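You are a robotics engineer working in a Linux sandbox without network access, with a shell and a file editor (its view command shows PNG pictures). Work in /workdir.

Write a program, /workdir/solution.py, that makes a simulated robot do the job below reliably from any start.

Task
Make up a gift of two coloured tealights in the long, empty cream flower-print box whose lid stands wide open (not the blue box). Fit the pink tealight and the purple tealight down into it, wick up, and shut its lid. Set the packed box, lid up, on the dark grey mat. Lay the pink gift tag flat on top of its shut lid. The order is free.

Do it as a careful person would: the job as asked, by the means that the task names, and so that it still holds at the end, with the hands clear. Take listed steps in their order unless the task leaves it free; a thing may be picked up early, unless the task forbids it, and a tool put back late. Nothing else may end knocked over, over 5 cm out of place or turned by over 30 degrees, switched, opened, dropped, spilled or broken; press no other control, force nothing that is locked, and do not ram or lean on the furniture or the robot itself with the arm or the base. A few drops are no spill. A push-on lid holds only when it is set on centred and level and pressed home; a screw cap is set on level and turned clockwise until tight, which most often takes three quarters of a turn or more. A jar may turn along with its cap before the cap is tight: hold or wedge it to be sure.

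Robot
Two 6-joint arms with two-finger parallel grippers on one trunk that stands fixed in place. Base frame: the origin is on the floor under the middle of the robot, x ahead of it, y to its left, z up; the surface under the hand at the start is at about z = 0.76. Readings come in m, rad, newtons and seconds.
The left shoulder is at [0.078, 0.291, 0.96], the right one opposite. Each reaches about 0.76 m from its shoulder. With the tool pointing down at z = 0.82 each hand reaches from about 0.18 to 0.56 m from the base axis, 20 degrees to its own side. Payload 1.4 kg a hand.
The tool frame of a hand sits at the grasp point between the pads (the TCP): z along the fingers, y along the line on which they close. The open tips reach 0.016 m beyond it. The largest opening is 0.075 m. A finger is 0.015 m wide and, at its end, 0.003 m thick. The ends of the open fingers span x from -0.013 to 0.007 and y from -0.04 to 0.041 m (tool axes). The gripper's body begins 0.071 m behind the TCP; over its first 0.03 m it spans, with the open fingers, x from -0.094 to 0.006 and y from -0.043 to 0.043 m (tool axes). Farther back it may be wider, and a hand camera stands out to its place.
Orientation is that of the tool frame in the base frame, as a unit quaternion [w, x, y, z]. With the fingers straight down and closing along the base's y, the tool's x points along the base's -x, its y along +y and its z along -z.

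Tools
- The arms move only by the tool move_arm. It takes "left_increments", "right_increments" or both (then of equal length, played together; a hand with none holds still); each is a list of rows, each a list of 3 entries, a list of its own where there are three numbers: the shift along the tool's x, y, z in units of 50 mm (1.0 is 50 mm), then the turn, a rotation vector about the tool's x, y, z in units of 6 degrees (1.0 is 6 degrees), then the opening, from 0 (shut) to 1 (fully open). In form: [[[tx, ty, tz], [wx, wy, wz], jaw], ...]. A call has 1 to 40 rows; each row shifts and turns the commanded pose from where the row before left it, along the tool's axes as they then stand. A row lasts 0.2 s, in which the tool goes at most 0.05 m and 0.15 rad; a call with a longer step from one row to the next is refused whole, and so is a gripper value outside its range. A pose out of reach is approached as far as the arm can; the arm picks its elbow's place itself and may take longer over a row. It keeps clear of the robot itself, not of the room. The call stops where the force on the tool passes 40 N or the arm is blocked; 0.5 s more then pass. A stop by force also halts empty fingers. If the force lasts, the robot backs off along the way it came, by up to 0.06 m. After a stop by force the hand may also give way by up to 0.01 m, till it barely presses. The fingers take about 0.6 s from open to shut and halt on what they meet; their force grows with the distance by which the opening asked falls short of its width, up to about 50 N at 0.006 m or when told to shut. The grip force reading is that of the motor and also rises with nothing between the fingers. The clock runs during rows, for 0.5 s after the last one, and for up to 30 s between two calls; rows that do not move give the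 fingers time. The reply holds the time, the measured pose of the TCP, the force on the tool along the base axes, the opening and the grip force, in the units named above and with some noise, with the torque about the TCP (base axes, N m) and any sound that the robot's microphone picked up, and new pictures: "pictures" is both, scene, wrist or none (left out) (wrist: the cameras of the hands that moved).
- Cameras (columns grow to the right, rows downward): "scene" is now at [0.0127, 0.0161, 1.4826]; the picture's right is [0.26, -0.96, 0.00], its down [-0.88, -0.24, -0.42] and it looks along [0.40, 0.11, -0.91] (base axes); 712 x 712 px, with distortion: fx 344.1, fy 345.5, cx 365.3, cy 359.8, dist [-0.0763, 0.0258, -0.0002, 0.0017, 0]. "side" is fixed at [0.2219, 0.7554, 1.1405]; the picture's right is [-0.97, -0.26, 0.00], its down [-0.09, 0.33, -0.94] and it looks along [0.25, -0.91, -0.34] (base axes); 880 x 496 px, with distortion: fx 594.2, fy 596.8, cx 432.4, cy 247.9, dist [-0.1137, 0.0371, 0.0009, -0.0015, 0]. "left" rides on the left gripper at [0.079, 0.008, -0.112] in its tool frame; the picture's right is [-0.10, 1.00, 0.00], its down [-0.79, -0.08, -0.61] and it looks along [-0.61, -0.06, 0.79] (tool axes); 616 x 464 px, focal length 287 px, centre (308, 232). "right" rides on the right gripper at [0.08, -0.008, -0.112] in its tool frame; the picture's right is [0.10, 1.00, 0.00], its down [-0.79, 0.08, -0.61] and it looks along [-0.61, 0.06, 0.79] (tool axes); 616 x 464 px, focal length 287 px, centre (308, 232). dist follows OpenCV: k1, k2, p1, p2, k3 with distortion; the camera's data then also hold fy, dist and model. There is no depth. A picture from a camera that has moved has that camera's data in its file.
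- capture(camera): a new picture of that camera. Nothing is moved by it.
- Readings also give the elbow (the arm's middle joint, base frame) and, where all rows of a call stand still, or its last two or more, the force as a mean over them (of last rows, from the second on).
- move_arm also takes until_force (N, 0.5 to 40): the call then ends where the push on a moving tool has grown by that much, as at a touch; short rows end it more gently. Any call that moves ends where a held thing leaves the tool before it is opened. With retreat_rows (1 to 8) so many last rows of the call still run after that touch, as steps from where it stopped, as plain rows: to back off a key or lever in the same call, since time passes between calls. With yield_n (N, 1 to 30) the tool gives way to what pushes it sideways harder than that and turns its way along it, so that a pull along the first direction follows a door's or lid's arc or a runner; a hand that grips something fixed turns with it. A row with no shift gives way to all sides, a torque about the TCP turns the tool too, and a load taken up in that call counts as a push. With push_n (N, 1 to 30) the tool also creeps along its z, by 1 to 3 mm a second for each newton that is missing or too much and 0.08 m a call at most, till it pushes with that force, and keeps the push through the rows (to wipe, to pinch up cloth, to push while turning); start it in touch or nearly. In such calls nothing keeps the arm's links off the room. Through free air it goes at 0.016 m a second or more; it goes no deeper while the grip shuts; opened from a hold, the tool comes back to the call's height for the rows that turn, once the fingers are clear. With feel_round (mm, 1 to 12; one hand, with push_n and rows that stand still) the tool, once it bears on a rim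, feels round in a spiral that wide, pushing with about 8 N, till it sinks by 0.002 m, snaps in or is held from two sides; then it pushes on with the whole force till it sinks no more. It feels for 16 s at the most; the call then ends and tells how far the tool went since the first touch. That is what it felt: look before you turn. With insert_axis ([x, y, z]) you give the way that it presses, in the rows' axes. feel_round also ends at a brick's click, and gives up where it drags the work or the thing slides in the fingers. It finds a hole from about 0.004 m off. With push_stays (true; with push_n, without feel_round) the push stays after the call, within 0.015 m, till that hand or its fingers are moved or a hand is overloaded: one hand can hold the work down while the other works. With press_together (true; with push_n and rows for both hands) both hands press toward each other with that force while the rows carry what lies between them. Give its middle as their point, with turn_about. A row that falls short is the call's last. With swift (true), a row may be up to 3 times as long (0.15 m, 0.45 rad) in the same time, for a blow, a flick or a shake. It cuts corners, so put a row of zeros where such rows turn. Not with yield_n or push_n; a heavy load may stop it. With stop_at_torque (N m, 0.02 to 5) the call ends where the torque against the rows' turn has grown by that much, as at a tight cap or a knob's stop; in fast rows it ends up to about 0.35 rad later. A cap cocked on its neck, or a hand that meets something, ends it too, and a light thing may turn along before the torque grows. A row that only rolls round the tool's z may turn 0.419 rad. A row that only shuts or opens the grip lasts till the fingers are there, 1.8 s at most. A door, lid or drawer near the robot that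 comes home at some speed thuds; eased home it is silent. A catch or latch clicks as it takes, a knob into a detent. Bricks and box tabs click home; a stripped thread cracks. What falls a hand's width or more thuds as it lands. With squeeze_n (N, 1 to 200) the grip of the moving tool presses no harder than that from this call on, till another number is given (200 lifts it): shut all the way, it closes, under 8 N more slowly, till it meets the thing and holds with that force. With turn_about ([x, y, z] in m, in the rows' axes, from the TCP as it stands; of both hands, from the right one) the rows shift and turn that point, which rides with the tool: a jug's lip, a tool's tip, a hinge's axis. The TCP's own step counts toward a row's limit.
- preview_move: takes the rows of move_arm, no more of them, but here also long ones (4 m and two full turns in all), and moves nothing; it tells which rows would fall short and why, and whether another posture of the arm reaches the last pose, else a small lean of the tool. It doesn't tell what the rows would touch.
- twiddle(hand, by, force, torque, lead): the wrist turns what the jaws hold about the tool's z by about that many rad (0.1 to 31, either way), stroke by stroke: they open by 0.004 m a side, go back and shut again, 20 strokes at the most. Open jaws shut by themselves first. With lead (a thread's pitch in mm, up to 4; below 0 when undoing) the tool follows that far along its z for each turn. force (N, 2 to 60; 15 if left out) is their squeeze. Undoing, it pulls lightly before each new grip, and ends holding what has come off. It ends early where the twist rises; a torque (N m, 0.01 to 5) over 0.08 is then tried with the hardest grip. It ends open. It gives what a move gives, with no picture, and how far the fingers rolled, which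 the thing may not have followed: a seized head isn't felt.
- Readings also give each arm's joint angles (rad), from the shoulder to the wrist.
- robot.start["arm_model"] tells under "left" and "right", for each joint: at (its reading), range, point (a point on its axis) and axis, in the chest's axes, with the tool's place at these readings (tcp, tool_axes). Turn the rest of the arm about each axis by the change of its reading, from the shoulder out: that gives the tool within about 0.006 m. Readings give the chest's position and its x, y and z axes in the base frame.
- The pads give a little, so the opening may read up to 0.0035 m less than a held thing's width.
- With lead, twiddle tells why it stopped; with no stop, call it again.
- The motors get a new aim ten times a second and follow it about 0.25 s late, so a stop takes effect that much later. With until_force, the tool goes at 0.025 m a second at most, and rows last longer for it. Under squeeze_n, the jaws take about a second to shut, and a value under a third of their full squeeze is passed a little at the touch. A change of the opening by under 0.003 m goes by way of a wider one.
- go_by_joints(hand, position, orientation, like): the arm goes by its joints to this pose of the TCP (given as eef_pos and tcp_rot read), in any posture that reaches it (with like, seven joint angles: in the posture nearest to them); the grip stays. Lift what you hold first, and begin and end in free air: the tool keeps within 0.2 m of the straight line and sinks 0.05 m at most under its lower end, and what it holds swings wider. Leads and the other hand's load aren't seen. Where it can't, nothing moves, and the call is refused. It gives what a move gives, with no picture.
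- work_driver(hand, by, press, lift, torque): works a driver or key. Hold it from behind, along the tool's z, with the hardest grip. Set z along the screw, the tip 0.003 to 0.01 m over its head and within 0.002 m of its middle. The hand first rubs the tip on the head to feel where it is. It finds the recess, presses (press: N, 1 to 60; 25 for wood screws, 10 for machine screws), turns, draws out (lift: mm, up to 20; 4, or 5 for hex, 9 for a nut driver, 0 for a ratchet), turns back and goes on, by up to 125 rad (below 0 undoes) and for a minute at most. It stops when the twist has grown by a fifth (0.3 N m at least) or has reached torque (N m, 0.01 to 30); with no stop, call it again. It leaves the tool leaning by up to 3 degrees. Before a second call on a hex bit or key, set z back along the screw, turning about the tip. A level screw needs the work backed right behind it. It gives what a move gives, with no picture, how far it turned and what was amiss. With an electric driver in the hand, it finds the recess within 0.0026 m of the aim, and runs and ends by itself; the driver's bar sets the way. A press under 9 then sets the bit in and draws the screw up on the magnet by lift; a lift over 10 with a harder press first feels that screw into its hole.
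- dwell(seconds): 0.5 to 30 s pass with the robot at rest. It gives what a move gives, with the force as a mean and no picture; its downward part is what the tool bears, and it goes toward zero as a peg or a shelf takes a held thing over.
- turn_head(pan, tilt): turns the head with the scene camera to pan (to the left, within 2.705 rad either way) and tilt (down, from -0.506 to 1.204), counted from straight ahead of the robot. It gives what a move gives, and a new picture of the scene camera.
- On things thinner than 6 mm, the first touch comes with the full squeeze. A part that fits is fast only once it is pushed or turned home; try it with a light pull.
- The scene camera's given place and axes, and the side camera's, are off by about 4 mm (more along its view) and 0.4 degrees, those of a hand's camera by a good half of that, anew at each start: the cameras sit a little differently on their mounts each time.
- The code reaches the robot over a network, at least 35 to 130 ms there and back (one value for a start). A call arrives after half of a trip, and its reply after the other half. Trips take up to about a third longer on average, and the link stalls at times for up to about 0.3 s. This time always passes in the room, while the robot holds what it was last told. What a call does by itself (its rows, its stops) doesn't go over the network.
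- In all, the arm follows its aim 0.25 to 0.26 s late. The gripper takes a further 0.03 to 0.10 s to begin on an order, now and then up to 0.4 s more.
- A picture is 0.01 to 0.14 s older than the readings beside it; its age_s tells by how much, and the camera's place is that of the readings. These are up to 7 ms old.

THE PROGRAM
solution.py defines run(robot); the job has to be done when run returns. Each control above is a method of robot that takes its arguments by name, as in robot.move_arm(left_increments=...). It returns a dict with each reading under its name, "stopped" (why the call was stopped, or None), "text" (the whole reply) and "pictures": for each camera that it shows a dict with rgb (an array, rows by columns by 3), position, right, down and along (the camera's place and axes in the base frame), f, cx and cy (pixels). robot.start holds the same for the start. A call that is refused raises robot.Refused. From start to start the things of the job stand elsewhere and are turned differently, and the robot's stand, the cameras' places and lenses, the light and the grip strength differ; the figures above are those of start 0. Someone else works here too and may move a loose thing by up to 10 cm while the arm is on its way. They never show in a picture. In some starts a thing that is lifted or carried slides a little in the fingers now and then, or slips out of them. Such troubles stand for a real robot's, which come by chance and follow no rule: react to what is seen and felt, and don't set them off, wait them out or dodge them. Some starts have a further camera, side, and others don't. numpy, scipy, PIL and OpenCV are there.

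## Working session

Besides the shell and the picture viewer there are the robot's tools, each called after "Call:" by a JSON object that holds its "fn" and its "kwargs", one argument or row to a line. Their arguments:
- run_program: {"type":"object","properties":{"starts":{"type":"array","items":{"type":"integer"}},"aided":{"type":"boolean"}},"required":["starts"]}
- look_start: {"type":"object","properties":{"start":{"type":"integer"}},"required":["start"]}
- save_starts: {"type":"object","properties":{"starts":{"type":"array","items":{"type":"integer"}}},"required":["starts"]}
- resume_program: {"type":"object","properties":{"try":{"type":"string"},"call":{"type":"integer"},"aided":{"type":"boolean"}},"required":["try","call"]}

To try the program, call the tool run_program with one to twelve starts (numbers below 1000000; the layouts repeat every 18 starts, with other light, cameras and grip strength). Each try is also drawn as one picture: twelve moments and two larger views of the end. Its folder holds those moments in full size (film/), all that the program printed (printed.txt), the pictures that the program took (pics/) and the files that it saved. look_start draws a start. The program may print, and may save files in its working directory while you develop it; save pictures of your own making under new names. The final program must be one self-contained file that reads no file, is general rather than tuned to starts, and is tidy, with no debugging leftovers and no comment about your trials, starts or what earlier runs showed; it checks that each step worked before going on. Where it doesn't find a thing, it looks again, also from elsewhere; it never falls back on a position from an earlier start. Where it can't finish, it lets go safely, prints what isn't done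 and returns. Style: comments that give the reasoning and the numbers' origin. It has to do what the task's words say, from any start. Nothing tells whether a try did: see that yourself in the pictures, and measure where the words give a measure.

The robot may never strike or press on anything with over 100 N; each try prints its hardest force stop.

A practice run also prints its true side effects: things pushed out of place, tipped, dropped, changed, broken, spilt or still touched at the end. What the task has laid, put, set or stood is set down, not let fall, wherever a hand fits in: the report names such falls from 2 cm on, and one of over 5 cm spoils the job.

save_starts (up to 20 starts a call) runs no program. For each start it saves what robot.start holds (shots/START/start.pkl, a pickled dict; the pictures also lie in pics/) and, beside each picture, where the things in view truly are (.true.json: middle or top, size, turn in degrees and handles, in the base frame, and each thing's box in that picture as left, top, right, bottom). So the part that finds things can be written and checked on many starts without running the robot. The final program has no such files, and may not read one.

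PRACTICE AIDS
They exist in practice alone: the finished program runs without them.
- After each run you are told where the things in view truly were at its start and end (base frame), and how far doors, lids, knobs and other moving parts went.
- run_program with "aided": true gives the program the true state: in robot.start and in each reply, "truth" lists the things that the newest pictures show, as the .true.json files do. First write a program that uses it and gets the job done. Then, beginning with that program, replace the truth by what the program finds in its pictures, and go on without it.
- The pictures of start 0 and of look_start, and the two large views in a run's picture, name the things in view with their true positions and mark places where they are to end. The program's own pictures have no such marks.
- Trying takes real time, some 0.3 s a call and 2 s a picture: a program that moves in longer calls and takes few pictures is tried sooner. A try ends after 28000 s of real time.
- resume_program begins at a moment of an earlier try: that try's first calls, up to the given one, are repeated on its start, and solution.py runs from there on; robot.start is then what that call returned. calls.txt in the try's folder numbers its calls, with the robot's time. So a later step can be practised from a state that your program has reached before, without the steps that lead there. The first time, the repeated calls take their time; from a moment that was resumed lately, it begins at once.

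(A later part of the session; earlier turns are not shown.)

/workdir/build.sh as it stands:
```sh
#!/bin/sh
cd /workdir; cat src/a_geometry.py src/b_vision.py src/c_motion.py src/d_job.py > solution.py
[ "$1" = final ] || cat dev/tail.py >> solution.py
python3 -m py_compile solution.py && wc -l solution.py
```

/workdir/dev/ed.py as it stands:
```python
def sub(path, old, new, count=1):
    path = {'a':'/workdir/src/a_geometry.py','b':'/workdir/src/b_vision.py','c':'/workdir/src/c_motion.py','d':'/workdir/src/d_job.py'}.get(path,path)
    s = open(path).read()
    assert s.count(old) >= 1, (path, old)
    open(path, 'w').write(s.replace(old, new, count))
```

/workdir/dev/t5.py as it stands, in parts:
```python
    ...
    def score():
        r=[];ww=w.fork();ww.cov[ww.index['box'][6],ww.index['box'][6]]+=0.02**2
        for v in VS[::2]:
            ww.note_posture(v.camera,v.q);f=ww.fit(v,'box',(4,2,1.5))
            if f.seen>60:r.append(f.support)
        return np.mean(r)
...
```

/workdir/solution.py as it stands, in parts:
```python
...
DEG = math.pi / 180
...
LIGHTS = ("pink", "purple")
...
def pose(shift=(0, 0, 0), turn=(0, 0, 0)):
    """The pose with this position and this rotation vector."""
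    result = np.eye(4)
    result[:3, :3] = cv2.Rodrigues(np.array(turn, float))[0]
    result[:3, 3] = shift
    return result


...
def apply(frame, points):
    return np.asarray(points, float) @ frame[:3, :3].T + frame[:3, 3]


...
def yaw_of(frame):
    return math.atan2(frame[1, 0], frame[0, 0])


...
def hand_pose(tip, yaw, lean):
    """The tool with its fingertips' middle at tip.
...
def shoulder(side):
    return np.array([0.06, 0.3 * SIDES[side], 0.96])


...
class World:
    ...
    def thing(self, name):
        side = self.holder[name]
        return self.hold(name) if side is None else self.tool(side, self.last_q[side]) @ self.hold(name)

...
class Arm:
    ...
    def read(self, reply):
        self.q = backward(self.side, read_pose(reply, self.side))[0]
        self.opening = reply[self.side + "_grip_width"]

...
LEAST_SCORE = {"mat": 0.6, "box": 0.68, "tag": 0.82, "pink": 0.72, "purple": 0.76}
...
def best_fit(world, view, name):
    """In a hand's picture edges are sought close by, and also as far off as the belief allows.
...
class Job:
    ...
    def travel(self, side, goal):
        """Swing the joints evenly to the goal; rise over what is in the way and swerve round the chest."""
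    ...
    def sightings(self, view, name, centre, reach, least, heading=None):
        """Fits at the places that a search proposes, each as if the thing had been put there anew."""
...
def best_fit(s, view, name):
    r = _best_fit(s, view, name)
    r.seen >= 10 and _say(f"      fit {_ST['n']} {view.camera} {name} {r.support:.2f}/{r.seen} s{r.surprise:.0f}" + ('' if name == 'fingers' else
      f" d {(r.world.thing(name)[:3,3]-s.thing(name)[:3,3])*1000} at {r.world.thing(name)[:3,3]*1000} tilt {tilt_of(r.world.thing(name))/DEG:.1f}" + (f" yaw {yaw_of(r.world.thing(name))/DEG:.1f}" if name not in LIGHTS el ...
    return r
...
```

```bash
cd /workdir && sed -n 1,290p src/d_job.py
```

```text
# ---------------------------------------------------------------------------------------------
# The job
# ---------------------------------------------------------------------------------------------

HEAD_POSES = ((0, 1.05), (0.45, 1.05), (-0.45, 1.05), (0, 1.2), (0, 0.85))      # pan, tilt
# A search's score for the right thing and for its best rival on the desk lie either side of these.
LEAST_SCORE = {"mat": 0.6, "box": 0.68, "tag": 0.82, "pink": 0.72, "purple": 0.76}
MOST_SURPRISE = 25      # chi-squared; six degrees of freedom pass it once in three thousand
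REACH = 0.72            # from a shoulder's axis, with the hand leaning as far as it can
CARRY_HEIGHT = 0.032    # over the flat things on the desk, and low enough for a slip to do no harm
EMPTY_HEIGHT = 0.08     # over the open lid
OPEN_ANGLES = range(75, 136, 10)        # degrees at which a lid may stay once it has swung


def is_good(fit):
    """A thing in its place shows three quarters of its edges or more; one elsewhere, up to a half."""
    return fit.support >= 0.65 and fit.surprise < MOST_SURPRISE


def best_fit(world, view, name):
    """In a hand's picture edges are sought close by, and also as far off as the belief allows.

    That is at least 20 pixels, some 10 mm, and for the box no more: its edges are too easily confused.
    """
    schedules = [(3, 2, 2, 1.5)] + [(12, 5, 3, 2, 1.5)] * (name == "mat")
    if view.q is not None:
        far = 20 if name in ("box", "fingers") else int(np.clip(3 * world.blur(view, name), 20, 90))
        schedules = [(6, 4, 3, 2.5), (far, 9, 5, 3, 2.5)]
    return best_of(world.fit(view, name, reaches) for reaches in schedules)


def best_of(fits):
    return max(fits, key=lambda fit: (is_good(fit), fit.support))


class Job:
    def __init__(self, robot):
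        self.robot = robot
        self.arms = {side: Arm(robot, side) for side in SIDES}
        self.world = World()
        self.calibrated = False
        self.missing = THINGS   # what the last survey did not find
        self.packed = {}        # the tealights seen to sit in the box: their poses in its frame
        self.grip = None        # by which the held thing was taken
        self.origin = None      # where it lay
        self.bench = None       # where the open box was set down to be packed
        self.overview = None    # the last picture of the whole desk

    # ----- moving

    def tool(self, side):
        return self.world.tool(side, self.arms[side].q)

    def held(self, side):
        return next((name for name, holder in self.world.holder.items() if holder == side), None)

    def line(self, side, *tools, step, pressing=False):
        """Take the tool straight through these true poses, by step a row."""
        tools = [self.tool(side), *tools]
        path = [self.world.readings(side, tool)[0] for a, b in zip(tools, tools[1:]) for tool in between(a, b, step)]
        self.arms[side].follow(np.clip(path, JOINT_LOW + 0.02, JOINT_HIGH - 0.02), pressing)
        self.world.note_posture(side, self.arms[side].q)

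    def travel(self, side, goal):
        """Swing the joints evenly to the goal; rise over what is in the way and swerve round the chest."""
        world, name, start = self.world, self.held(side), self.tool(side)
        points, floor, step = hand_points(self.arms[side].jaw * FULL_OPENING), EMPTY_HEIGHT, 0.04
        if name:
            points = np.vstack([hand_points(self.arms[side].opening),
                                apply(world.hold(name), thing_points(name, world.lid))])
            floor, step = CARRY_HEIGHT, 0.02
        first, last = self.arms[side].q, world.readings(side, goal)[0]
        tools, detours = [], []
        for t in np.linspace(0, 1, 2 + int(np.abs(last - first).max() / (2 * step))):
            tool = world.tool(side, first + (last - first) * t)
            tool[2, 3] = start[2, 3] + (goal[2, 3] - start[2, 3]) * t
            detour = Z * max(0, TABLE + floor - apply(tool, points)[:, 2].min())
            for _ in range(40):     # 12 mm is the arm's error in motion; body_gap has its own on top
                there = shifted(tool, detour)
                cramped = (plate_gap(apply(there, points)) < 0.012
                           or body_gap(side, world.readings(side, there)[0]) < 0.03)
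                if not cramped and world.gap(apply(there, points)) > 0.012:
                    break
                detour = detour + (X if cramped else Z) * 0.005
            tools.append(tool)
            detours.append(detour)
        self.line(side, *(shifted(tool, np.max(detours[max(0, k - 1):k + 2], axis=0)) for k, tool in enumerate(tools)),
                  goal, step=step)

    def park(self, side):
        """Out to its side and 0.2 m over the desk, an arm hides nothing and is clear of the other."""
        swing = SIDES[side] * 70 * DEG
        tool = hand_pose(apply(pose(shoulder(side), Z * swing), X * 0.27), swing, 0)
        if np.linalg.norm(self.tool(side)[:3, 3] - tool[:3, 3]) > 0.03:
            self.travel(side, tool)

    def use(self, side):
        for other in SIDES:
            if other != side:
                self.park(other)

    # ----- seeing

    def hand_view(self, side):
        """A still row lets the arm come to rest, since the picture is older than the readings."""
        arm = self.arms[side]
        reply = arm.send([[[0, 0, 0], [0, 0, 0], arm.jaw]], pictures="wrist")
        self.world.note_posture(side, arm.q)
        self.world.let_lid_swing()
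        return View(side, reply["pictures"][side], arm.q, arm.opening)

    def believe(self, fit):
        """Take a thing's edges into the belief if they are where the belief allows."""
        if is_good(fit):
            self.world = fit.world
        return is_good(fit)

    def refit(self, view, name):
        return self.believe(best_fit(self.world, view, name))

    def lid_fits(self, view, angles):
        """The box fitted with its lid starting from each of these angles, in degrees."""
        for angle in angles:
            world = self.world.fork()
            world.set_lid(angle * DEG)
            yield best_fit(world, view, "box")

    def sightings(self, view, name, centre, reach, least, heading=None):
        """Fits at the places that a search proposes, each as if the thing had been put there anew."""
        camera = self.world.camera(view)
        foot = self.world.thing(name)[2, 3] if name in self.world.anchor else TABLE + PAD / 2
        for score, place in search(view, camera, name, centre, reach, foot, self.world.lid, heading):
            if score > least and min(distance(place, pose(shoulder(side))) for side in SIDES) < REACH:
                # The search took the height for granted, so slide along the ray to the right one.
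                rise = self.world.resting(name, place)[2, 3] - foot
                place[:3, 3] += (place[:3, 3] - camera[:3, 3]) * rise / (foot - camera[2, 3])
                yield best_fit(self.world.supposing(name, place), view, name)

    def locate(self, view, name):
        """Seek a thing where it was, within the 10 cm by which someone may have moved it, and anywhere."""
        if name in self.world.anchor:
            place, stay = self.world.thing(name), best_fit(self.world, view, name)
            fits = [stay._replace(support=stay.support + 0.15)]     # a new place must be clearly better
            if stay.support < 0.85 or not is_good(stay):
                # Mat and box may hide each other by half, and close by they have no rivals.
                least = LEAST_SCORE[name] * (0.55 if name in ("mat", "box") else 1)
                fits += self.sightings(view, name, place[:2, 3], 0.13, least, yaw_of(place))
                fits += [best_fit(self.world.supposing(name, place), view, name)] * (name == "mat")
            if self.believe(best_of(fits)):
                return True
        return any(map(self.believe, self.sightings(view, name, (0.42, 0), 0.62, LEAST_SCORE[name])))

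    def loosen(self, name, shift, foot=None):
        """Allow for what a touch may have done to a thing, which still lies level on its support."""
        place = self.world.thing(name)
        place = pose((*place[:2, 3], place[2, 3] if foot is None else foot), Z * yaw_of(place))
        self.world.put(name, place, [shift, shift, 0.0007, 0.005, 0.005, shift / 0.08, 0.1])

    def see_held(self, view, name):
        """Between flat pads a thing can slide and pivot, but not move along their line."""
        hold, side = self.world.hold(name), self.world.holder[name]
        closing, fits = np.abs(hold[1, :3]), []
        for slid in (1, 4):
            shift = slid * np.array([0.0015, 0.0015, 0.0025]) * (1 - closing) + 0.0005
            self.world.put(name, hold, [*shift, *(0.02 + slid * 0.06 * closing), 0.1], holder=side)
            fits.append(best_fit(self.world, view, name))
            if not is_good(fits[-1]) and name == "box" and self.lid_open():
                fits += self.lid_fits(view, OPEN_ANGLES)
            fit = best_of(fits)
            if self.believe(fit) or fit.seen < 10:      # wholly hidden, it is taken to sit as before
                return True
        if name != "box" or fit.support <= 0.5:
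            return False
        self.world = fit.world      # in its own shade, the box shows little more than half of its edges
        return True

    def see_others(self, view, skip):
        """Things seen by the way refine the arm's errors; a wrong match would spoil them, so be strict."""
        for name in THINGS:
            if name != skip and self.world.holder.get(name, "") is None and self.world.blur(view, name) < 8:
                fit = best_fit(self.world, view, name)
                if fit.seen >= 25 and fit.support > 0.8 and fit.surprise < 15:
                    self.world = fit.world

    def see_wanted(self, view, name, roughly):
        """A small shift is simply followed; a lid may have swung, and a fallen thing may lie aslant."""
        before = self.world.thing(name)
        fits = [best_fit(self.world, view, name)]
        if not is_good(fits[-1]):
            self.loosen(name, 0.005)
            fits.append(best_fit(self.world, view, name))
        if not is_good(fits[-1]) and name == "box" and self.lid_open():
            fits += self.lid_fits(view, OPEN_ANGLES)
        if not is_good(fits[-1]) and name not in ("mat", "box"):
            self.world.put(name, before, (0.005, 0.005, 0.005, 0.2, 0.2, 0.1, 0))
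            fits.append(best_fit(self.world, view, name))
        fit = best_of(fits)
        found = self.believe(fit) or (roughly and (fit.support > 0.5 or fit.seen < 20))
        return found and distance(before, self.world.thing(name)) < 0.015

    def look(self, side, wanted=None, roughly=False):
        """Update all that the hand's camera shows. The wanted thing must be there, and not have moved.

        Where its rough place will do, it is enough that the picture does not speak against it.
        """
        view, name = self.hand_view(side), self.held(side)
        if name and not self.see_held(view, name):
            raise Setback(f"the {name} is not seen in the hand")
        self.see_others(view, skip=wanted)
        if wanted and not self.see_wanted(view, wanted, roughly):
            raise Setback(f"the {wanted} is not where it was")
        return view

    def desk_views(self):
        """Pictures of the desk: from the head turned several ways, then from each hand."""
        for pan, tilt in HEAD_POSES:
            view = View("scene", self.robot.turn_head(pan=pan, tilt=tilt)["pictures"]["scene"])
            if (pan, tilt) == HEAD_POSES[0]:
                self.overview = view
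            yield view
        for side, sign in SIDES.items():
            for swing in (25, -15, -50):
                tip = apply(pose(shoulder(side), Z * sign * swing * DEG), (0.3, 0, -0.03))
                self.travel(side, hand_pose(tip, sign * swing * DEG, 0))
                yield self.hand_view(side)
            self.park(side)

    def survey(self):
        """With both arms out of the way, find everything that is not packed."""
        for side in SIDES:
            self.park(side)
        self.missing = [name for name in THINGS if name not in self.packed]
        for view in self.desk_views():
            for _ in range(2):      # a thing that is found explains what it hides of the others
                self.missing = [name for name in self.missing if not self.locate(view, name)]
            if not self.missing:
                return
        raise Setback("not found: " + ", ".join(self.missing))

    def doubt(self):
        """Forget what was learnt of arms and cameras, and keep only roughly where the things are."""
        old, self.world, self.calibrated = self.world, World(self.world.lid), False
        for name in THINGS:
            if name in old.anchor:
                self.world = self.world.supposing(name, old.thing(name))

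    def calibrate(self, side):
        """The open fingers show the camera's mount, and the level mat shows the joints' offsets.

        Three postures as unlike as can be tell the offsets apart. Until then the hand may be
        0.03 m off, so it keeps well over the desk.
        """
        self.use(side)
        self.arms[side].jaw = 1.0
        for name in ("mat", "tag"):
            options = viewpoints(self.world, side, self.world.thing(name)[:3, 3], 0.1)
            if options:
                break
        visited, views = [self.arms[side].q], []
        while options and len(views) < 3:
            if len(visited) > len(views) + 3:
                raise Setback(f"the {name} is not where it was")
            q, tool = max(options, key=lambda option: min(np.linalg.norm(option[0] - q) for q in visited))
            visited.append(q)
            self.travel(side, tool)
            view = self.hand_view(side)
            if self.refit(view, name):
                self.see_others(view, skip=name)
                views.append(view)
        # The dark fingers show best where the mat is not behind them.
        for view in sorted(views, key=lambda view: -best_fit(self.world, view, "fingers").support)[:1]:
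            self.refit(view, "fingers")

    # ----- handling

    def take(self, side, name, grip, tool):
        """Look twice on the way down, since the thing may be moved until the last moment."""
        arm = self.arms[side]

        def over(height):
            return shifted(self.world.thing(name) @ tool, Z * height)

        self.use(side)
        arm.jaw = grip.opening / FULL_OPENING
        self.travel(side, over(LOOK_HEIGHT))
        self.look(side, name)
        self.line(side, over(NEAR_HEIGHT), step=0.01)
        self.look(side, name)
        self.settle(side, over(NEAR_HEIGHT))
```

```bash
cd /workdir && sed -n 290,550p src/d_job.py; cat dev/tail.py; cat dev/x_views.py; cat dev/g4.py; cat dev/chk.sh
```

```text
        self.settle(side, over(NEAR_HEIGHT))
        self.line(side, over(-grip.press), step=0.005, pressing=grip.press > 0)
        arm.grip(0, squeeze_n=grip.squeeze)
        if abs(arm.opening - grip.width) > 0.004:       # the pads give by up to 3.5 mm
            self.loosen(name, 0.005)
            raise Setback(f"the {name} is not between the fingers")
        arm.lost = False
        self.grip, self.origin, lifted = grip, self.world.thing(name), over(0.034)
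        hold = inverse(self.tool(side)) @ self.world.thing(name) @ tool @ inverse(grip.tool)
        hold[1, 3] = inverse(grip.tool)[1, 3]           # the closing jaws have centred it
        self.world.put(name, hold, [0] * 7, holder=side)
        self.line(side, lifted, step=0.007)
        self.look(side)

    def settle(self, side, tool):
        """Correct a small error while nothing touches; under 1.5 mm the friction makes it a lottery."""
        for _ in range(2):
            error = inverse(self.tool(side)) @ tool
            if np.linalg.norm(error[:3, 3]) > 0.0015 or np.linalg.norm(turn_of(error)) > 1 * DEG:
                self.line(side, tool, step=0.003)

    def release(self, side, foot):
        """Open a little and draw back: from a tealight along the tilted fingers, else straight up."""
        name = self.held(side)
        self.loosen(name, 0.003, foot)
        self.arms[side].grip(self.grip.release)
        tool = self.tool(side)
        self.line(side, shifted(tool, (-tool[:3, 2] if name in LIGHTS else Z) * 0.05), step=0.01)

    def put(self, side, name, goals):
        """Aim the thing, not the hand: each look shows anew how it sits in the fingers."""
        goal = best_put(self.world, side, name, self.grip._replace(tool=inverse(self.world.hold(name))), goals)[1]
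        if goal is None:
            raise Setback(f"the {name} cannot be put down as it is held")
        fine = name in LIGHTS and goal.parent == "box"      # box and tag hide much of what they go on

        def at(shift):
            return shifted(place_of(self.world, goal)[0], shift) @ inverse(self.world.hold(name))

        self.travel(side, at(place_of(self.world, goal)[1]))
        self.look(side, goal.parent, roughly=not fine)
        near = Z * (NEAR_HEIGHT if name in LIGHTS else 0.01)    # a tealight's goal is 15 mm under the rim
        self.line(side, at(near + Z * 0.006), at(near), step=0.006)
        self.look(side, "box" if fine else None)
        self.settle(side, at(near))
        self.line(side, at(-Z * (0 if fine else 0.001)), step=0.003, pressing=True)
        self.release(side, place_of(self.world, goal)[0][2, 3])
        if goal.parent:
            self.loosen(goal.parent, 0.002)

    def carry(self, name, goals):
        """Carry a thing to the best of the goals and tell by which hand; or to a stop on the way."""
        takes = takes_for(self.world, name)
        take = direct = best_carry(self.world, name, takes, goals)[1]
        if direct is None:
            take, goals = self.plan_stop(name, takes, goals)
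        _, side, grip, tool = take
        self.take(side, name, grip, tool)
        self.put(side, name, goals)
        return side if direct else None

    def bare_places(self, name):
        """Forty places on the bare desk, near the middle, with room for the fingers round the thing."""
        headings = [0] if name in LIGHTS else range(0, 360 if name == "box" else 180, 30)
        places = [pose((x, y, TABLE), Z * heading * DEG) for x in np.arange(0.24, 0.47, 0.04)
                  for y in np.arange(-0.28, 0.41, 0.04) for heading in headings]
        points = thing_points(name, self.world.lid)
        room = self.overview.room(self.world.camera(self.overview), np.array([apply(p, points) for p in places]))
        places = [place for place, least in zip(places, room.min(axis=1)) if least > 0.022]
        return sorted(places, key=lambda place: distance(place, pose((0.32, 0, 0))))[:40]

    def plan_stop(self, name, takes, goals):
        """The take and the goals for a stop from where a hand can bring the thing to its goals."""
        best = math.inf, None, None
        for place in self.bare_places(name):
            stops = [Goal(None, place @ turn, Z * 0.03, 0) for turn in turns_for(name)]
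            cost, take = best_carry(self.world, name, takes, stops)
            if cost < best[0]:
                future = self.world.fork()
                future.put(name, place, [0] * 7)
                cost += best_carry(future, name, takes_for(future, name), goals)[0]
            if cost < best[0]:
                best = cost, take, stops
        if best[1] is None:
            raise Setback(f"no hand can bring the {name} to its place")
        return best[1:]

    def free_hands(self):
        """Set a held thing back where it was taken, open the jaws a little and rise."""
        for side, arm in self.arms.items():
            name = self.held(side)
            if name and self.is_held(side):
                tool = self.origin @ inverse(self.world.hold(name))
                self.travel(side, shifted(tool, Z * 0.03))
                self.line(side, shifted(tool, -Z * 0.001), step=0.004, pressing=True)
                self.release(side, self.origin[2, 3])
            elif name:      # it has slipped out and lies somewhere below
                self.world = self.world.supposing(name, self.world.thing(name))
            if arm.jaw == 0:
                arm.grip(arm.opening + 0.012)

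    def is_held(self, side):
        arm = self.arms[side]
        arm.grip(0)
        return not arm.lost and abs(arm.opening - self.grip.width) < 0.004

    # ----- the steps

    def lid_open(self):
        return self.world.lid != 0

    def in_frame(self, parent, name):
        return inverse(self.world.thing(parent)) @ self.world.thing(name)

    def box_is_set(self):
        """Its middle is well inside the mat, whose half width is 0.05 m, and it stands level."""
        box = self.in_frame("mat", "box")
        return math.hypot(*box[:2, 3]) < 0.03 and tilt_of(box) < 4 * DEG

    def tag_is_laid(self):
        """Its middle is over the inner half of the lid, at the lid's height, and it lies flat."""
        tag = self.in_frame("box", "tag")
        return (abs(tag[0, 3]) < 0.04 and abs(tag[1, 3]) < 0.01 and abs(tag[2, 3] - HINGE[2]) < 0.006
                and tilt_of(tag) < 6 * DEG)

    def set_box(self):
        """On the mat; but where that is too near the chest for the work, the open box goes to the desk."""
        lights = [name for name in LIGHTS if name not in self.packed]
        goals = box_goals(self.world, mat_goals(self.world.thing("mat")), lights + ["tag"])
        if not goals and self.lid_open():
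            goals = box_goals(self.world, [Goal(None, place, Z * 0.03, 0) for place in self.bare_places("box")], lights)
        if not goals:
            raise Setback("there is no place for the box where the hands can work")
        if self.carry("box", goals):
            self.bench = self.world.thing("box")

    def inspect(self, *names):
        """Note which of these tealights sit flat on the box's floor.

        Seen aslant over the front wall, one that rides high shows out of line with the walls.
        """
        box, options = self.world.thing("box"), []
        for side in SIDES:
            for q, tool in viewpoints(self.world, side, box[:3, 3], 0.075):
                eye = apply(inverse(box) @ tool, HAND_BALLS[0, :3])
                cost = np.linalg.norm(eye - (0, 0.1, 0.14)) + 0.02 * np.linalg.norm(q - self.arms[side].q)
                options.append((cost, side, tool))
        _, side, tool = min(options, key=lambda option: option[0])
        self.use(side)
        self.arms[side].jaw = 1.0
        self.travel(side, tool)
        for name in names:
            self.world.forget(name)
            self.packed.pop(name, None)
        view = self.look(side, "box")
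        box = self.world.thing("box")
        for name in names:
            score, place = search(view, self.world.camera(view), name, box[:2, 3], 0.09, box[2, 3] + WALL, 0)[0]
            self.world.put(name, place, (0.005, 0.003, 0.004, 0.1, 0.1, 0, 0))
            if score < 0.4 or not self.refit(view, name):
                self.world.forget(name)
                continue
            light = self.in_frame("box", name)
            # Lying on a wall, it would be 19 mm higher on that side.
            if abs(light[0, 3]) < 0.066 and abs(light[1, 3]) < 0.005 and light[2, 3] < 0.005 and tilt_of(light) < 10 * DEG:
                self.packed[name] = light
                self.world.forget(name)

    def pack(self, name):
        if np.all(np.abs(self.in_frame("box", name)[:2, 3]) < np.array(BOX[:2]) / 2):
            self.inspect(name)      # it has slipped into the box, perhaps well
            if name not in self.world.anchor:
                return
        landings = [LANDING, -LANDING]
        for other in self.packed.values():      # a tealight and a finger's room from the other one
            landings = [x for x in (other[0, 3] + 2 * LANDING, other[0, 3] - 2 * LANDING) if abs(x) < 0.05]
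            landings = landings or [-math.copysign(0.05, other[0, 3])]
        if self.carry(name, light_goals(landings, (0, 0.002, 0.004))):
            self.inspect(name, *self.packed)

    def shut_lid(self):
        """One fingertip swings the lid over and presses it home; the other passes before the box."""
        _, side, tool = best_lid_hand(self.world)
        if side is None:
            raise Setback("no hand reaches the lid")
        arm = self.arms[side]

        def at(shift):
            return self.world.thing("box") @ shifted(tool, shift)

        self.use(side)
        arm.jaw = 1.0
        self.travel(side, at(LID_PATH[0]))
        self.look(side, "box")
        self.settle(side, at(LID_PATH[0]))
        self.line(side, at(LID_PATH[1]), step=0.008)
        arm.heard = ""
        self.line(side, *map(at, LID_PATH[2:]), step=0.004, pressing=True)
        if "click" not in arm.heard:
            self.line(side, at(LID_PATH[-1] - Z * 0.004), step=0.002, pressing=True)
        self.line(side, at(LID_PATH[-1] + Z * 0.06), step=0.01)
        # A lid that has not caught may stand anywhere; the angle that fits the picture best tells.
        angles = [0] if "click" in arm.heard else range(0, 136, 15)
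        self.loosen("box", 0.004)
        self.world = best_of(self.lid_fits(self.hand_view(side), angles)).world
        self.loosen("box", 0.002)

    def lay_tag(self):
        side = self.carry("tag", tag_goals())
        if side:
            self.look(side, "tag")

    def to_do(self):
        """What is still to be done, in order: (words, step)."""
        missing = [name for name in THINGS
                   if name in self.missing or not (name in self.world.anchor or name in self.packed)]
        if missing:
            return [("finding the " + ", ".join(missing), self.survey)]
        at_hand = self.bench is not None and distance(self.bench, self.world.thing("box")) < 0.02
        steps = [("bringing the open box within reach", self.set_box, at_hand or not self.lid_open())]
        steps += [(f"packing the {name} tealight", lambda name=name: self.pack(name), name in self.packed)
                  for name in LIGHTS]
        steps += [("shutting the lid", self.shut_lid, not self.lid_open()),
                  ("setting the box on the mat", self.set_box, self.box_is_set()),
                  ("laying the tag on the lid", self.lay_tag, self.tag_is_laid())]
        return [(words, step) for words, step, done in steps if not done]


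def run(robot):
    job = Job(robot)
    setbacks = 0
    for _ in range(30):
        try:
            job.free_hands()
            if setbacks == 3:       # three in a row are no chance, so the belief is at fault
                job.doubt()
            job.survey()
            if not job.calibrated:
                for side in SIDES:
                    job.calibrate(side)
                job.calibrated = True
                job.survey()
            steps = job.to_do()
            if not steps:
                print("The gift is made up.")
                return
            steps[0][1]()
            setbacks = 0
        except (Setback, robot.Refused) as setback:
            print("Looking afresh:", setback)
            setbacks += 1
            if setbacks == 6:
                break
    for step in (job.free_hands, lambda: job.park("left"), lambda: job.park("right")):
        try:
            step()
        except (Setback, robot.Refused) as setback:
            print("While letting go:", setback)
    print("Not done:", "; ".join(words for words, _ in job.to_do()))


# ===== DEV LOGGING (not part of the final program)
import pickle, time, traceback, builtins
np.set_printoptions(precision=1, suppress=True, linewidth=220)
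_OUT = open('out.txt', 'w'); _LOG = []; _ST = {'t': 0, 'n': 0, 'truth': None, 'job': None}
def _say(*a): _OUT.write(' '.join(map(str, a)) + '\n'); _OUT.flush()
def print(*a): builtins.print(*a); _say('PRINT', *a)
class _Robot:
    def __init__(s, r): s.r = r; s.start = r.start; s.Refused = r.Refused
    def __getattr__(s, k):
        def f(**kw):
            o = getattr(s.r, k)(**kw); _ST['n'] += 1; _ST['t'] = o.get('t', _ST['t']); _ST['o'] = o
            if o.get('pictures'): _ST['truth'] = o.get('truth')
            if o.get('heard') or o.get('stopped'): _say('   !!', _ST['n'], o.get('heard'), o.get('stopped'))
            for l in o.get('text', '').split('\n'):
                if not l.startswith(('left_', 'right_', 'chest', 't:', 'head', 'left joints', 'right joints', 'picture')) and l.strip(): _say('   TEXT', _ST['n'], l[:250])
            return o
        return f
def _wrap(cls, name, before=None, after=None):
    f = getattr(cls, name)
    def g(s, *a, **k):
        b = before(s, *a, **k) if before else None
        r = f(s, *a, **k)
        if after: after(s, r, b, *a, **k)
        return r
    setattr(cls, name, g)
for _n in ('survey', 'calibrate', 'set_box', 'pack', 'inspect', 'shut_lid', 'lay_tag', 'release', 'plan_stop'):
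    _wrap(Job, _n, lambda s, *a, _n=_n, **k: _say(f"== {_n} {[x for x in a if isinstance(x,str)]} call {_ST['n']} t={_ST['t']:.0f}"))
_wrap(Job, 'take', lambda s, side, name, grip, tool: _say(f"== take {side} {name} lean {math.degrees(math.acos(-grip.tool[2,2])):.0f} at {grip.tool[:3,3]*1000} call {_ST['n']}"))
_wrap(Job, 'put', lambda s, side, name, goals: _say(f"== put {side} {name} call {_ST['n']}"))
def _line(s, r, b, side, *tools, **k):
    T = s.tool(side); G = tools[-1]
    _say(f"   {_ST['n']} line {side[0]} to {G[:3,3]*1000} err {(T[:3,3]-G[:3,3])*1000} rot {turn_of(T@inverse(G))/DEG} f {_ST['o'][side+'_ft_force']} w {s.arms[side].opening}")
_wrap(Job, 'line', None, _line)
_wrap(Arm, 'grip', lambda s, *a, **k: forward(s.side, s.q), lambda s, r, b, *a, **k: _say(f"   {_ST['n']} grip {a} -> {s.opening} moved {(forward(s.side, s.q) - b)[:3,3]*1000} f {_ST['o'][s.side+'_ft_force']}"))
def _truth(name, near):
    n = {'mat': 'piercing mat', 'box': 'flowered gift box', 'tag': 'chipboard tag'}.get(name, 'tealight')
    c = [t for t in _ST['truth'] or [] if t['name'] == n and 'centre' in t]
    if not c: return ''
    t = min(c, key=lambda t: np.linalg.norm(np.array(t['centre'][:2]) - near[:2, 3]))
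    return f"truth-est {(np.r_[t['centre'][:2], t['foot_top_z'][0]] - near[:3,3])*1000} tilt {t.get('tilt')}"
_best_fit = best_fit
def best_fit(s, view, name):
    r = _best_fit(s, view, name)
    r.seen >= 10 and _say(f"      fit {_ST['n']} {view.camera} {name} {r.support:.2f}/{r.seen} s{r.surprise:.0f}" + ('' if name == 'fingers' else
      f" d {(r.world.thing(name)[:3,3]-s.thing(name)[:3,3])*1000} at {r.world.thing(name)[:3,3]*1000} tilt {tilt_of(r.world.thing(name))/DEG:.1f}" + (f" yaw {yaw_of(r.world.thing(name))/DEG:.1f}" if name not in LIGHTS else '') + (f" lid {r.world.lid/DEG:.0f}" if name == 'box' else '') + ' ' + _truth(name, r.world.thing(name))) + ('' if is_good(r) else ' BAD'))
    return r
_search = search
def search(view, cam, kind, *a, **k):
    r = _search(view, cam, kind, *a, **k); _say(f"      search {kind}", *[f"{s:.2f}@{p[0,3]:.3f},{p[1,3]:.3f}" for s, p in r]); return r
def _keep(s, r, b, *a, **k): _LOG.append((_ST['n'], r.camera, r.q, r.opening, s.world.fork().__dict__, dict(s.packed), _ST['truth']))
_wrap(Job, 'hand_view', None, _keep)
_wrap(Job, 'inspect', None, lambda s, r, b, *a: _say('   packed', {k: (v[:3, 3] * 1000, round(tilt_of(v) / DEG, 1)) for k, v in s.packed.items()}))
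_run = run
def run(robot):
    t0 = time.process_time()
    try: _run(_Robot(robot))
    except Exception: _say(traceback.format_exc()); raise
    finally: _say(f"END t={_ST['t']:.0f} cpu={time.process_time()-t0:.0f}"); pickle.dump(_LOG, open('worlds.pkl', 'wb'))

def _run(robot):
    job = Job(robot)
    for side in SIDES: job.park(side)
    for view in job.desk_views(): _say('view', view.camera, view.burnt)
# global search in the hands' desk views
exec(open('/workdir/dev/ov.py').read().split("if __name__")[0])
exec(open('/workdir/src/c_motion.py').read());exec(open('/workdir/src/d_job.py').read())
def T_of(s):
    T={}
    for c in ('side','left','right','scene'):
        f=f'shots/{s%18}/pics/000_{c}.true.json'
        if os.path.exists(f): T.update(truths(json.load(open(f))['things']))
    return T
if __name__=='__main__':
  for r in sorted(glob.glob('runs/037*')):
    s=int(r.split('start')[1]);T=T_of(s);R=load(r);print(s,'burnt',''.join(l.split()[2][0] for l in open(r+'/out.txt') if l.startswith('view')))
    for n in sys.argv[1].split(','):
        out=[]
        for k in R:
            v,w,rgb=get(R,k);F=search(v,w.camera(v),n,(0.42,0),0.62,TABLE+PAD/2,LID_OPEN);o='.'
            for sc,pl in F:
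                if sc>LEAST_SCORE[n]-0.1 and min(distance(pl,pose(shoulder(sd))) for sd in SIDES)<REACH:
                    f=best_fit(w.supposing(n,pl),v,n);d=distance(pl,T[n])
                    o+=f"{'T' if d<0.07 else 'RIVAL'}{sc:.2f}{'+' if is_good(f) else '-'}"+(f"@{pl[0,3]:.2f},{pl[1,3]:.2f}" if d>=0.07 else '')
            out.append(o)
        print('  ',n,*out)
#!/bin/sh
# the notable lines of runs: chk.sh 027
for f in /workdir/runs/$1_*/out.txt; do echo "### $f"; grep "PRINT\|!!\|out of reach\|packed\|END\|plan_stop\|Trace" $f | grep -v "click" | cut -c1-170; echo "BAD hand fits: $(grep -v 'scene\|fingers' $f | grep -c BAD), max force $(grep -o ' f \[[^]]*\]' $f | tr -d 'f[]' | awk -F, '{m=sqrt($1*$1+$2*$2+$3*$3); if(m>M)M=m} END{print M}')"; done
```

```bash
cd /workdir && python3 - <<'E'
exec(open('/workdir/dev/ed.py').read())
sub('d','''        if name in self.world.anchor:
            place, stay = self.world.thing(name), best_fit(self.world, view, name)
''','''        # In an overexposed picture the wax pales, and other round things come near its score.
        least = LEAST_SCORE[name] + 0.18 * (name in LIGHTS and view.burnt)
        if name in self.world.anchor:
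            place, stay = self.world.thing(name), best_fit(self.world, view, name)
''')
sub('d','''                least = LEAST_SCORE[name] * (0.55 if name in ("mat", "box") else 1)
                fits += self.sightings(view, name, place[:2, 3], 0.13, least, yaw_of(place))
''','''                share = 0.55 if name in ("mat", "box") else 1
                fits += self.sightings(view, name, place[:2, 3], 0.13, share * least, yaw_of(place))
''')
sub('d','(0.42, 0), 0.62, LEAST_SCORE[name])))','(0.42, 0), 0.62, least)))')
sub('d','''            for swing in (25, -15, -50):
                tip = apply(pose(shoulder(side), Z * sign * swing * DEG), (0.3, 0, -0.03))
                self.travel(side, hand_pose(tip, sign * swing * DEG, 0))
''','''            for swing, (out, lean) in itertools.product((25, -15, -50), ((0.3, 0), (0.42, 25))):
                tip = apply(pose(shoulder(side), Z * sign * swing * DEG), (out, 0, 0.03))
                self.travel(side, hand_pose(tip, sign * swing * DEG, lean * DEG))
''')
E
./build.sh; cat dev/x_views.py >> solution.py; ls runs | tail -8
```

```text
1678 solution.py
037_start10
037_start15
037_start16
037_start227
037_start35
037_start36
037_start8
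037_start9
```

Call:
{"fn": "run_program", "kwargs": {
  "starts": [36,10,15,227],
  "aided": true
}}

```text
start 36: the program ran to its end; ended at 69 s after 33 calls; force stops 0; side effects: none; picture: runs/038_start36/film.png
truly, at the start (base frame, m): tealight middle [0.5, -0.063, 0.772], turned -110.0 degrees; flowered gift box top [0.485, 0.055, 0.766], turned 99.0 degrees; tealight middle [0.516, 0.274, 0.767], turned -159.0 degrees; flowered gift box lid middle [0.455, 0.05, 0.805], turned to 120.2 degrees (shut 0.0, open 135.0); flowered gift box middle [0.485, 0.055, 0.774], turned 99.0 degrees; piercing mat top [0.312, 0.18, 0.769], turned 148.0 degrees; chipboard tag middle [0.333, -0.18, 0.761], turned 6.0 degrees; piercing mat middle [0.312, 0.18, 0.764], turned 152.0 degrees; ribbon middle [0.55, 0.137, 0.771], its own corners [[0.52, 0.152, 0.776], [0.52, 0.152, 0.767], [0.531, 0.107, 0.767], [0.53, 0.107, 0.776]], 13% lying open; peach ribbon spool middle [0.552, 0.137, 0.771], turned -90.0 degrees; chipboard tag middle [0.465, 0.4, 0.761], turned -82.0 degrees; peach paper sheet middle [0.495, -0.4, 0.76], its own corners [[0.417, -0.298, 0.761], [0.425, -0.508, 0.76], [0.573, -0.502, 0.76], [0.565, -0.293, 0.76]], 100% lying open; paper piercer middle [0.582, 0.034, 0.77], turned -64.0 degrees; grid pad middle [0.57, 0.002, 0.762], turned -90.0 degrees; chipboard tag middle [0.54, 0.41, 0.761], turned -96.0 degrees; bead pot lid middle [0.66, 0.257, 0.784], turned -90.0 degrees
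truly, at the end (base frame, m): tealight middle [0.5, -0.063, 0.772], turned -110.0 degrees; flowered gift box top [0.485, 0.055, 0.766], turned 99.0 degrees; tealight middle [0.516, 0.274, 0.767], turned -159.0 degrees; flowered gift box lid middle [0.455, 0.05, 0.805], turned to 120.2 degrees (shut 0.0, open 135.0); flowered gift box middle [0.485, 0.055, 0.774], turned 99.0 degrees; piercing mat top [0.312, 0.18, 0.769], turned 148.0 degrees; chipboard tag middle [0.333, -0.18, 0.761], turned 6.0 degrees; powdered tag middle [0.455, -0.625, 0.761], turned -85.0 degrees; chipboard tag middle [0.465, 0.4, 0.761], turned -82.0 degrees; score board middle [0.5, 0.604, 0.767], turned -90.0 degrees; peach paper sheet middle [0.495, -0.4, 0.76], its own corners [[0.417, -0.298, 0.761], [0.425, -0.508, 0.76], [0.573, -0.502, 0.76], [0.565, -0.293, 0.76]], 100% lying open; piercing mat middle [0.312, 0.18, 0.764], turned 152.0 degrees
truly, parts that move: flowered gift box lid turns from 0 (shut) to 135 (open) degrees: 120.2 at the start, 120.2 to 120.2 on the way, 120.2 at the end; press crank turns from 0 (shut) to 360 (open) degrees: -0 at the start, -0 to -0 on the way, -0 at the end

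start 10: the program ran to its end; ended at 69 s after 33 calls; force stops 0; side effects: none; picture: runs/038_start10/film.png
truly, at the start (base frame, m): tealight middle [0.505, -0.08, 0.772], turned -81.0 degrees; flowered gift box top [0.535, 0.055, 0.766], turned 99.0 degrees; tealight middle [0.628, 0.331, 0.767], turned 129.0 degrees; flowered gift box lid middle [0.505, 0.05, 0.805], turned to 120.2 degrees (shut 0.0, open 135.0); flowered gift box middle [0.535, 0.055, 0.774], turned 99.0 degrees; piercing mat top [0.312, 0.04, 0.769], turned 88.0 degrees; chipboard tag middle [0.413, -0.183, 0.761], turned -10.0 degrees; piercing mat middle [0.312, 0.04, 0.764], turned 92.0 degrees; chipboard tag middle [0.515, 0.4, 0.761], turned -82.0 degrees; ribbon middle [0.6, 0.137, 0.771], its own corners [[0.57, 0.152, 0.776], [0.57, 0.152, 0.767], [0.581, 0.107, 0.767], [0.58, 0.107, 0.776]], 13% lying open; peach ribbon spool middle [0.602, 0.137, 0.771], turned -90.0 degrees; peach paper sheet middle [0.545, -0.4, 0.76], its own corners [[0.467, -0.298, 0.761], [0.475, -0.508, 0.76], [0.623, -0.502, 0.76], [0.615, -0.293, 0.76]], 100% lying open; chipboard tag middle [0.59, 0.41, 0.761], turned -96.0 degrees; paper piercer middle [0.632, 0.034, 0.77], turned -64.0 degrees; grid pad middle [0.62, 0.002, 0.762], turned -90.0 degrees; bead pot lid middle [0.71, 0.257, 0.784], turned -90.0 degrees
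truly, at the end (base frame, m): tealight middle [0.505, -0.08, 0.772], turned -81.0 degrees; flowered gift box top [0.535, 0.055, 0.766], turned 99.0 degrees; tealight middle [0.628, 0.331, 0.767], turned 129.0 degrees; flowered gift box lid middle [0.505, 0.05, 0.805], turned to 120.2 degrees (shut 0.0, open 135.0); flowered gift box middle [0.535, 0.055, 0.774], turned 99.0 degrees; piercing mat top [0.312, 0.04, 0.769], turned 88.0 degrees; chipboard tag middle [0.413, -0.183, 0.761], turned -10.0 degrees; powdered tag middle [0.505, -0.625, 0.761], turned -85.0 degrees; chipboard tag middle [0.515, 0.4, 0.761], turned -82.0 degrees; score board middle [0.55, 0.604, 0.767], turned -90.0 degrees
truly, parts that move: flowered gift box lid turns from 0 (shut) to 135 (open) degrees: 120.2 at the start, 120.2 to 120.2 on the way, 120.2 at the end; press crank turns from 0 (shut) to 360 (open) degrees: -0 at the start, -0 to -0 on the way, -0 at the end

start 15: the program ran to its end; ended at 72 s after 33 calls; force stops 0; side effects: none; picture: runs/038_start15/film.png
truly, at the start (base frame, m): tealight middle [0.537, -0.075, 0.772], turned 9.0 degrees; flowered gift box top [0.509, 0.052, 0.766], turned 77.0 degrees; tealight middle [0.644, 0.338, 0.767], turned 102.0 degrees; flowered gift box lid middle [0.479, 0.058, 0.805], turned to 120.9 degrees (shut 0.0, open 135.0); flowered gift box middle [0.509, 0.052, 0.774], turned 77.0 degrees; piercing mat top [0.297, 0.127, 0.769], turned -79.0 degrees; chipboard tag middle [0.243, -0.029, 0.761], turned -109.0 degrees; piercing mat middle [0.297, 0.127, 0.764], turned -75.0 degrees; peach paper sheet middle [0.545, -0.4, 0.76], its own corners [[0.467, -0.298, 0.761], [0.475, -0.508,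 0.76], [0.623, -0.502, 0.76], [0.615, -0.293, 0.76]], 100% lying open; chipboard tag middle [0.515, 0.4, 0.761], turned -82.0 degrees; powdered tag middle [0.505, -0.625, 0.761], turned -85.0 degrees; ribbon middle [0.6, 0.137, 0.771], its own corners [[0.57, 0.152, 0.776], [0.57, 0.152, 0.767], [0.581, 0.107, 0.767], [0.58, 0.107, 0.776]], 13% lying open; peach ribbon spool middle [0.602, 0.137, 0.771], turned -90.0 degrees; chipboard tag middle [0.59, 0.41, 0.761], turned -96.0 degrees; paper piercer middle [0.632, 0.034, 0.77], turned -64.0 degrees; grid pad middle [0.62, 0.002, 0.762], turned -90.0 degrees
truly, at the end (base frame, m): tealight middle [0.537, -0.075, 0.772], turned 9.0 degrees; flowered gift box top [0.509, 0.052, 0.766], turned 77.0 degrees; tealight middle [0.644, 0.338, 0.767], turned 102.0 degrees; flowered gift box lid middle [0.479, 0.058, 0.805], turned to 120.9 degrees (shut 0.0, open 135.0); flowered gift box middle [0.509, 0.052, 0.774], turned 77.0 degrees; piercing mat top [0.297, 0.127, 0.769], turned -79.0 degrees; chipboard tag middle [0.243, -0.029, 0.761], turned -109.0 degrees; powdered tag middle [0.505, -0.625, 0.761], turned -85.0 degrees; chipboard tag middle [0.515, 0.4, 0.761], turned -82.0 degrees
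truly, parts that move: flowered gift box lid turns from 0 (shut) to 135 (open) degrees: 120.9 at the start, 120.9 to 120.9 on the way, 120.9 at the end; press crank turns from 0 (shut) to 360 (open) degrees: -0 at the start, -0 to -0 on the way, -0 at the end

start 227: the program ran to its end; ended at 69 s after 33 calls; force stops 0; side effects: none; picture: runs/038_start227/film.png
truly, at the start (base frame, m): tealight middle [0.515, -0.069, 0.772], turned 41.0 degrees; flowered gift box top [0.485, 0.055, 0.766], turned 99.0 degrees; tealight middle [0.415, 0.28, 0.767], turned 1.0 degrees; flowered gift box lid middle [0.455, 0.05, 0.805], turned to 120.2 degrees (shut 0.0, open 135.0); flowered gift box middle [0.485, 0.055, 0.774], turned 99.0 degrees; piercing mat top [0.279, 0.166, 0.769], turned -136.0 degrees; chipboard tag middle [0.281, 0.011, 0.761], turned -32.0 degrees; piercing mat middle [0.279, 0.166, 0.764], turned -132.0 degrees; peach paper sheet middle [0.495, -0.4, 0.76], its own corners [[0.417, -0.298, 0.761], [0.425, -0.508, 0.76], [0.573, -0.502, 0.76], [0.565, -0.293, 0.76]], 100% lying open; powdered tag middle [0.455, -0.625, 0.761], turned -85.0 degrees; ribbon middle [0.55, 0.137, 0.771], its own corners [[0.52, 0.152, 0.776], [0.52, 0.152, 0.767], [0.531, 0.107, 0.767], [0.53, 0.107, 0.776]], 13% lying open; peach ribbon spool middle [0.552, 0.137, 0.771], turned -90.0 degrees; chipboard tag middle [0.465, 0.4, 0.761], turned -82.0 degrees; rubber stamp middle [0.63, -0.44, 0.773], turned -80.0 degrees; glue stick middle [0.64, -0.53, 0.808], turned -90.0 degrees; ink pad lid middle [0.64, -0.34, 0.773], turned -90.0 degrees
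truly, at the end (base frame, m): tealight middle [0.515, -0.069, 0.772], turned 41.0 degrees; flowered gift box top [0.485, 0.055, 0.766], turned 99.0 degrees; tealight middle [0.415, 0.28, 0.767], turned 1.0 degrees; flowered gift box lid middle [0.455, 0.05, 0.805], turned to 120.2 degrees (shut 0.0, open 135.0); flowered gift box middle [0.485, 0.055, 0.774], turned 99.0 degrees; piercing mat top [0.279, 0.166, 0.769], turned -136.0 degrees; chipboard tag middle [0.281, 0.011, 0.761], turned -32.0 degrees; powdered tag middle [0.455, -0.625, 0.761], turned -85.0 degrees; chipboard tag middle [0.465, 0.4, 0.761], turned -82.0 degrees; score board middle [0.5, 0.604, 0.767], turned -90.0 degrees; peach paper sheet middle [0.495, -0.4, 0.76], its own corners [[0.417, -0.298, 0.761], [0.425, -0.508, 0.76], [0.573, -0.502, 0.76], [0.565, -0.293, 0.76]], 100% lying open
truly, parts that move: flowered gift box lid turns from 0 (shut) to 135 (open) degrees: 120.2 at the start, 120.2 to 120.2 on the way, 120.2 at the end; press crank turns from 0 (shut) to 360 (open) degrees: -0 at the start, -0 to -0 on the way, -0 at the end
```

```bash
cd /workdir && sed -i 's/runs\/037/runs\/038/' dev/g4.py && python3 dev/g4.py pink,purple,tag; grep -h "PRINT\|Trace\|!!" runs/038*/out.txt; ls runs/038_start36/pics | head -40
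```

```text
10 burnt FFFFFFFFFFFTFFFFF
   pink . . . .T1.00+ . .T1.00+ . . . .T1.00+RIVAL0.68+@0.71,-0.03 . .T0.98+
   purple . .T1.00+ . .T1.00+ . . . . . .T0.94+ . .T0.96+
   tag . . .T1.00+ . .T1.00+ .T1.00+ .T1.00+ . .T1.00+ . .T1.00+ .
15 burnt FFFFFFFFFFFFFFFFF
   pink . . . .T1.00+ . .T1.00+ . .RIVAL0.62-@0.75,-0.36 . .T1.00+RIVAL0.63-@0.72,-0.02 . .T1.00+
   purple . .T1.00+ . .T1.00+ . . . . . .T0.98+ . .T0.95+
   tag . . .T1.00+ . .T0.89+ . . . .T1.00+ . .T1.00+ .
227 burnt FFFFFFFFFFFFFFFFF
   pink . . .RIVAL0.71+@0.59,-0.56 .T1.00+ . .T1.00+ . .RIVAL0.64-@0.71,-0.38 . .T1.00+ . .T1.00+
   purple .T1.00+ . .T1.00+ . .T0.82+ . . . .T0.88+ . . .
   tag . . .T1.00+ . .T1.00+ . . . .T1.00+ . .T1.00+ .
36 burnt TTTTTFFFFFFFFFFFF
   pink . . . .T1.00+ . .T1.00+ . . . .T1.00+ . .T1.00+
   purple . .T0.89+ . .T1.00+RIVAL0.67+@0.62,0.47 .T0.96+ . . . . .T1.00+ . .RIVAL0.96+@0.55,0.34
   tag . . .T0.98+ . . .T1.00+ .T0.84+ . .T1.00+ . .T1.00+ .RIVAL0.76+@0.64,-0.06
000_left.json
000_left.png
000_right.json
000_right.png
000_scene.json
000_scene.png
000_side.json
000_side.png
004_scene.json
004_scene.png
005_scene.json
005_scene.png
006_scene.json
006_scene.png
007_scene.json
007_scene.png
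008_scene.json
008_scene.png
010_left.json
010_left.png
013_left.json
013_left.png
015_left.json
015_left.png
018_left.json
018_left.png
020_left.json
020_left.png
023_left.json
023_left.png
027_right.json
027_right.png
030_right.json
030_right.png
032_right.json
032_right.png
035_right.json
035_right.png
037_right.json
037_right.png
```

```bash
cd /workdir && python3 - <<'E'
exec(open('/workdir/dev/ed.py').read())
sub('d','''        # In an overexposed picture the wax pales, and other round things come near its score.
        least = LEAST_SCORE[name] + 0.18 * (name in LIGHTS and view.burnt)
''','''        # Other round things come near the wax's score where it is overexposed, or seen aslant by a hand.
        least = LEAST_SCORE[name] + 0.18 * (name in LIGHTS and (view.burnt or view.q is not None))
''')
E
./build.sh
```

```text
1678 solution.py
```

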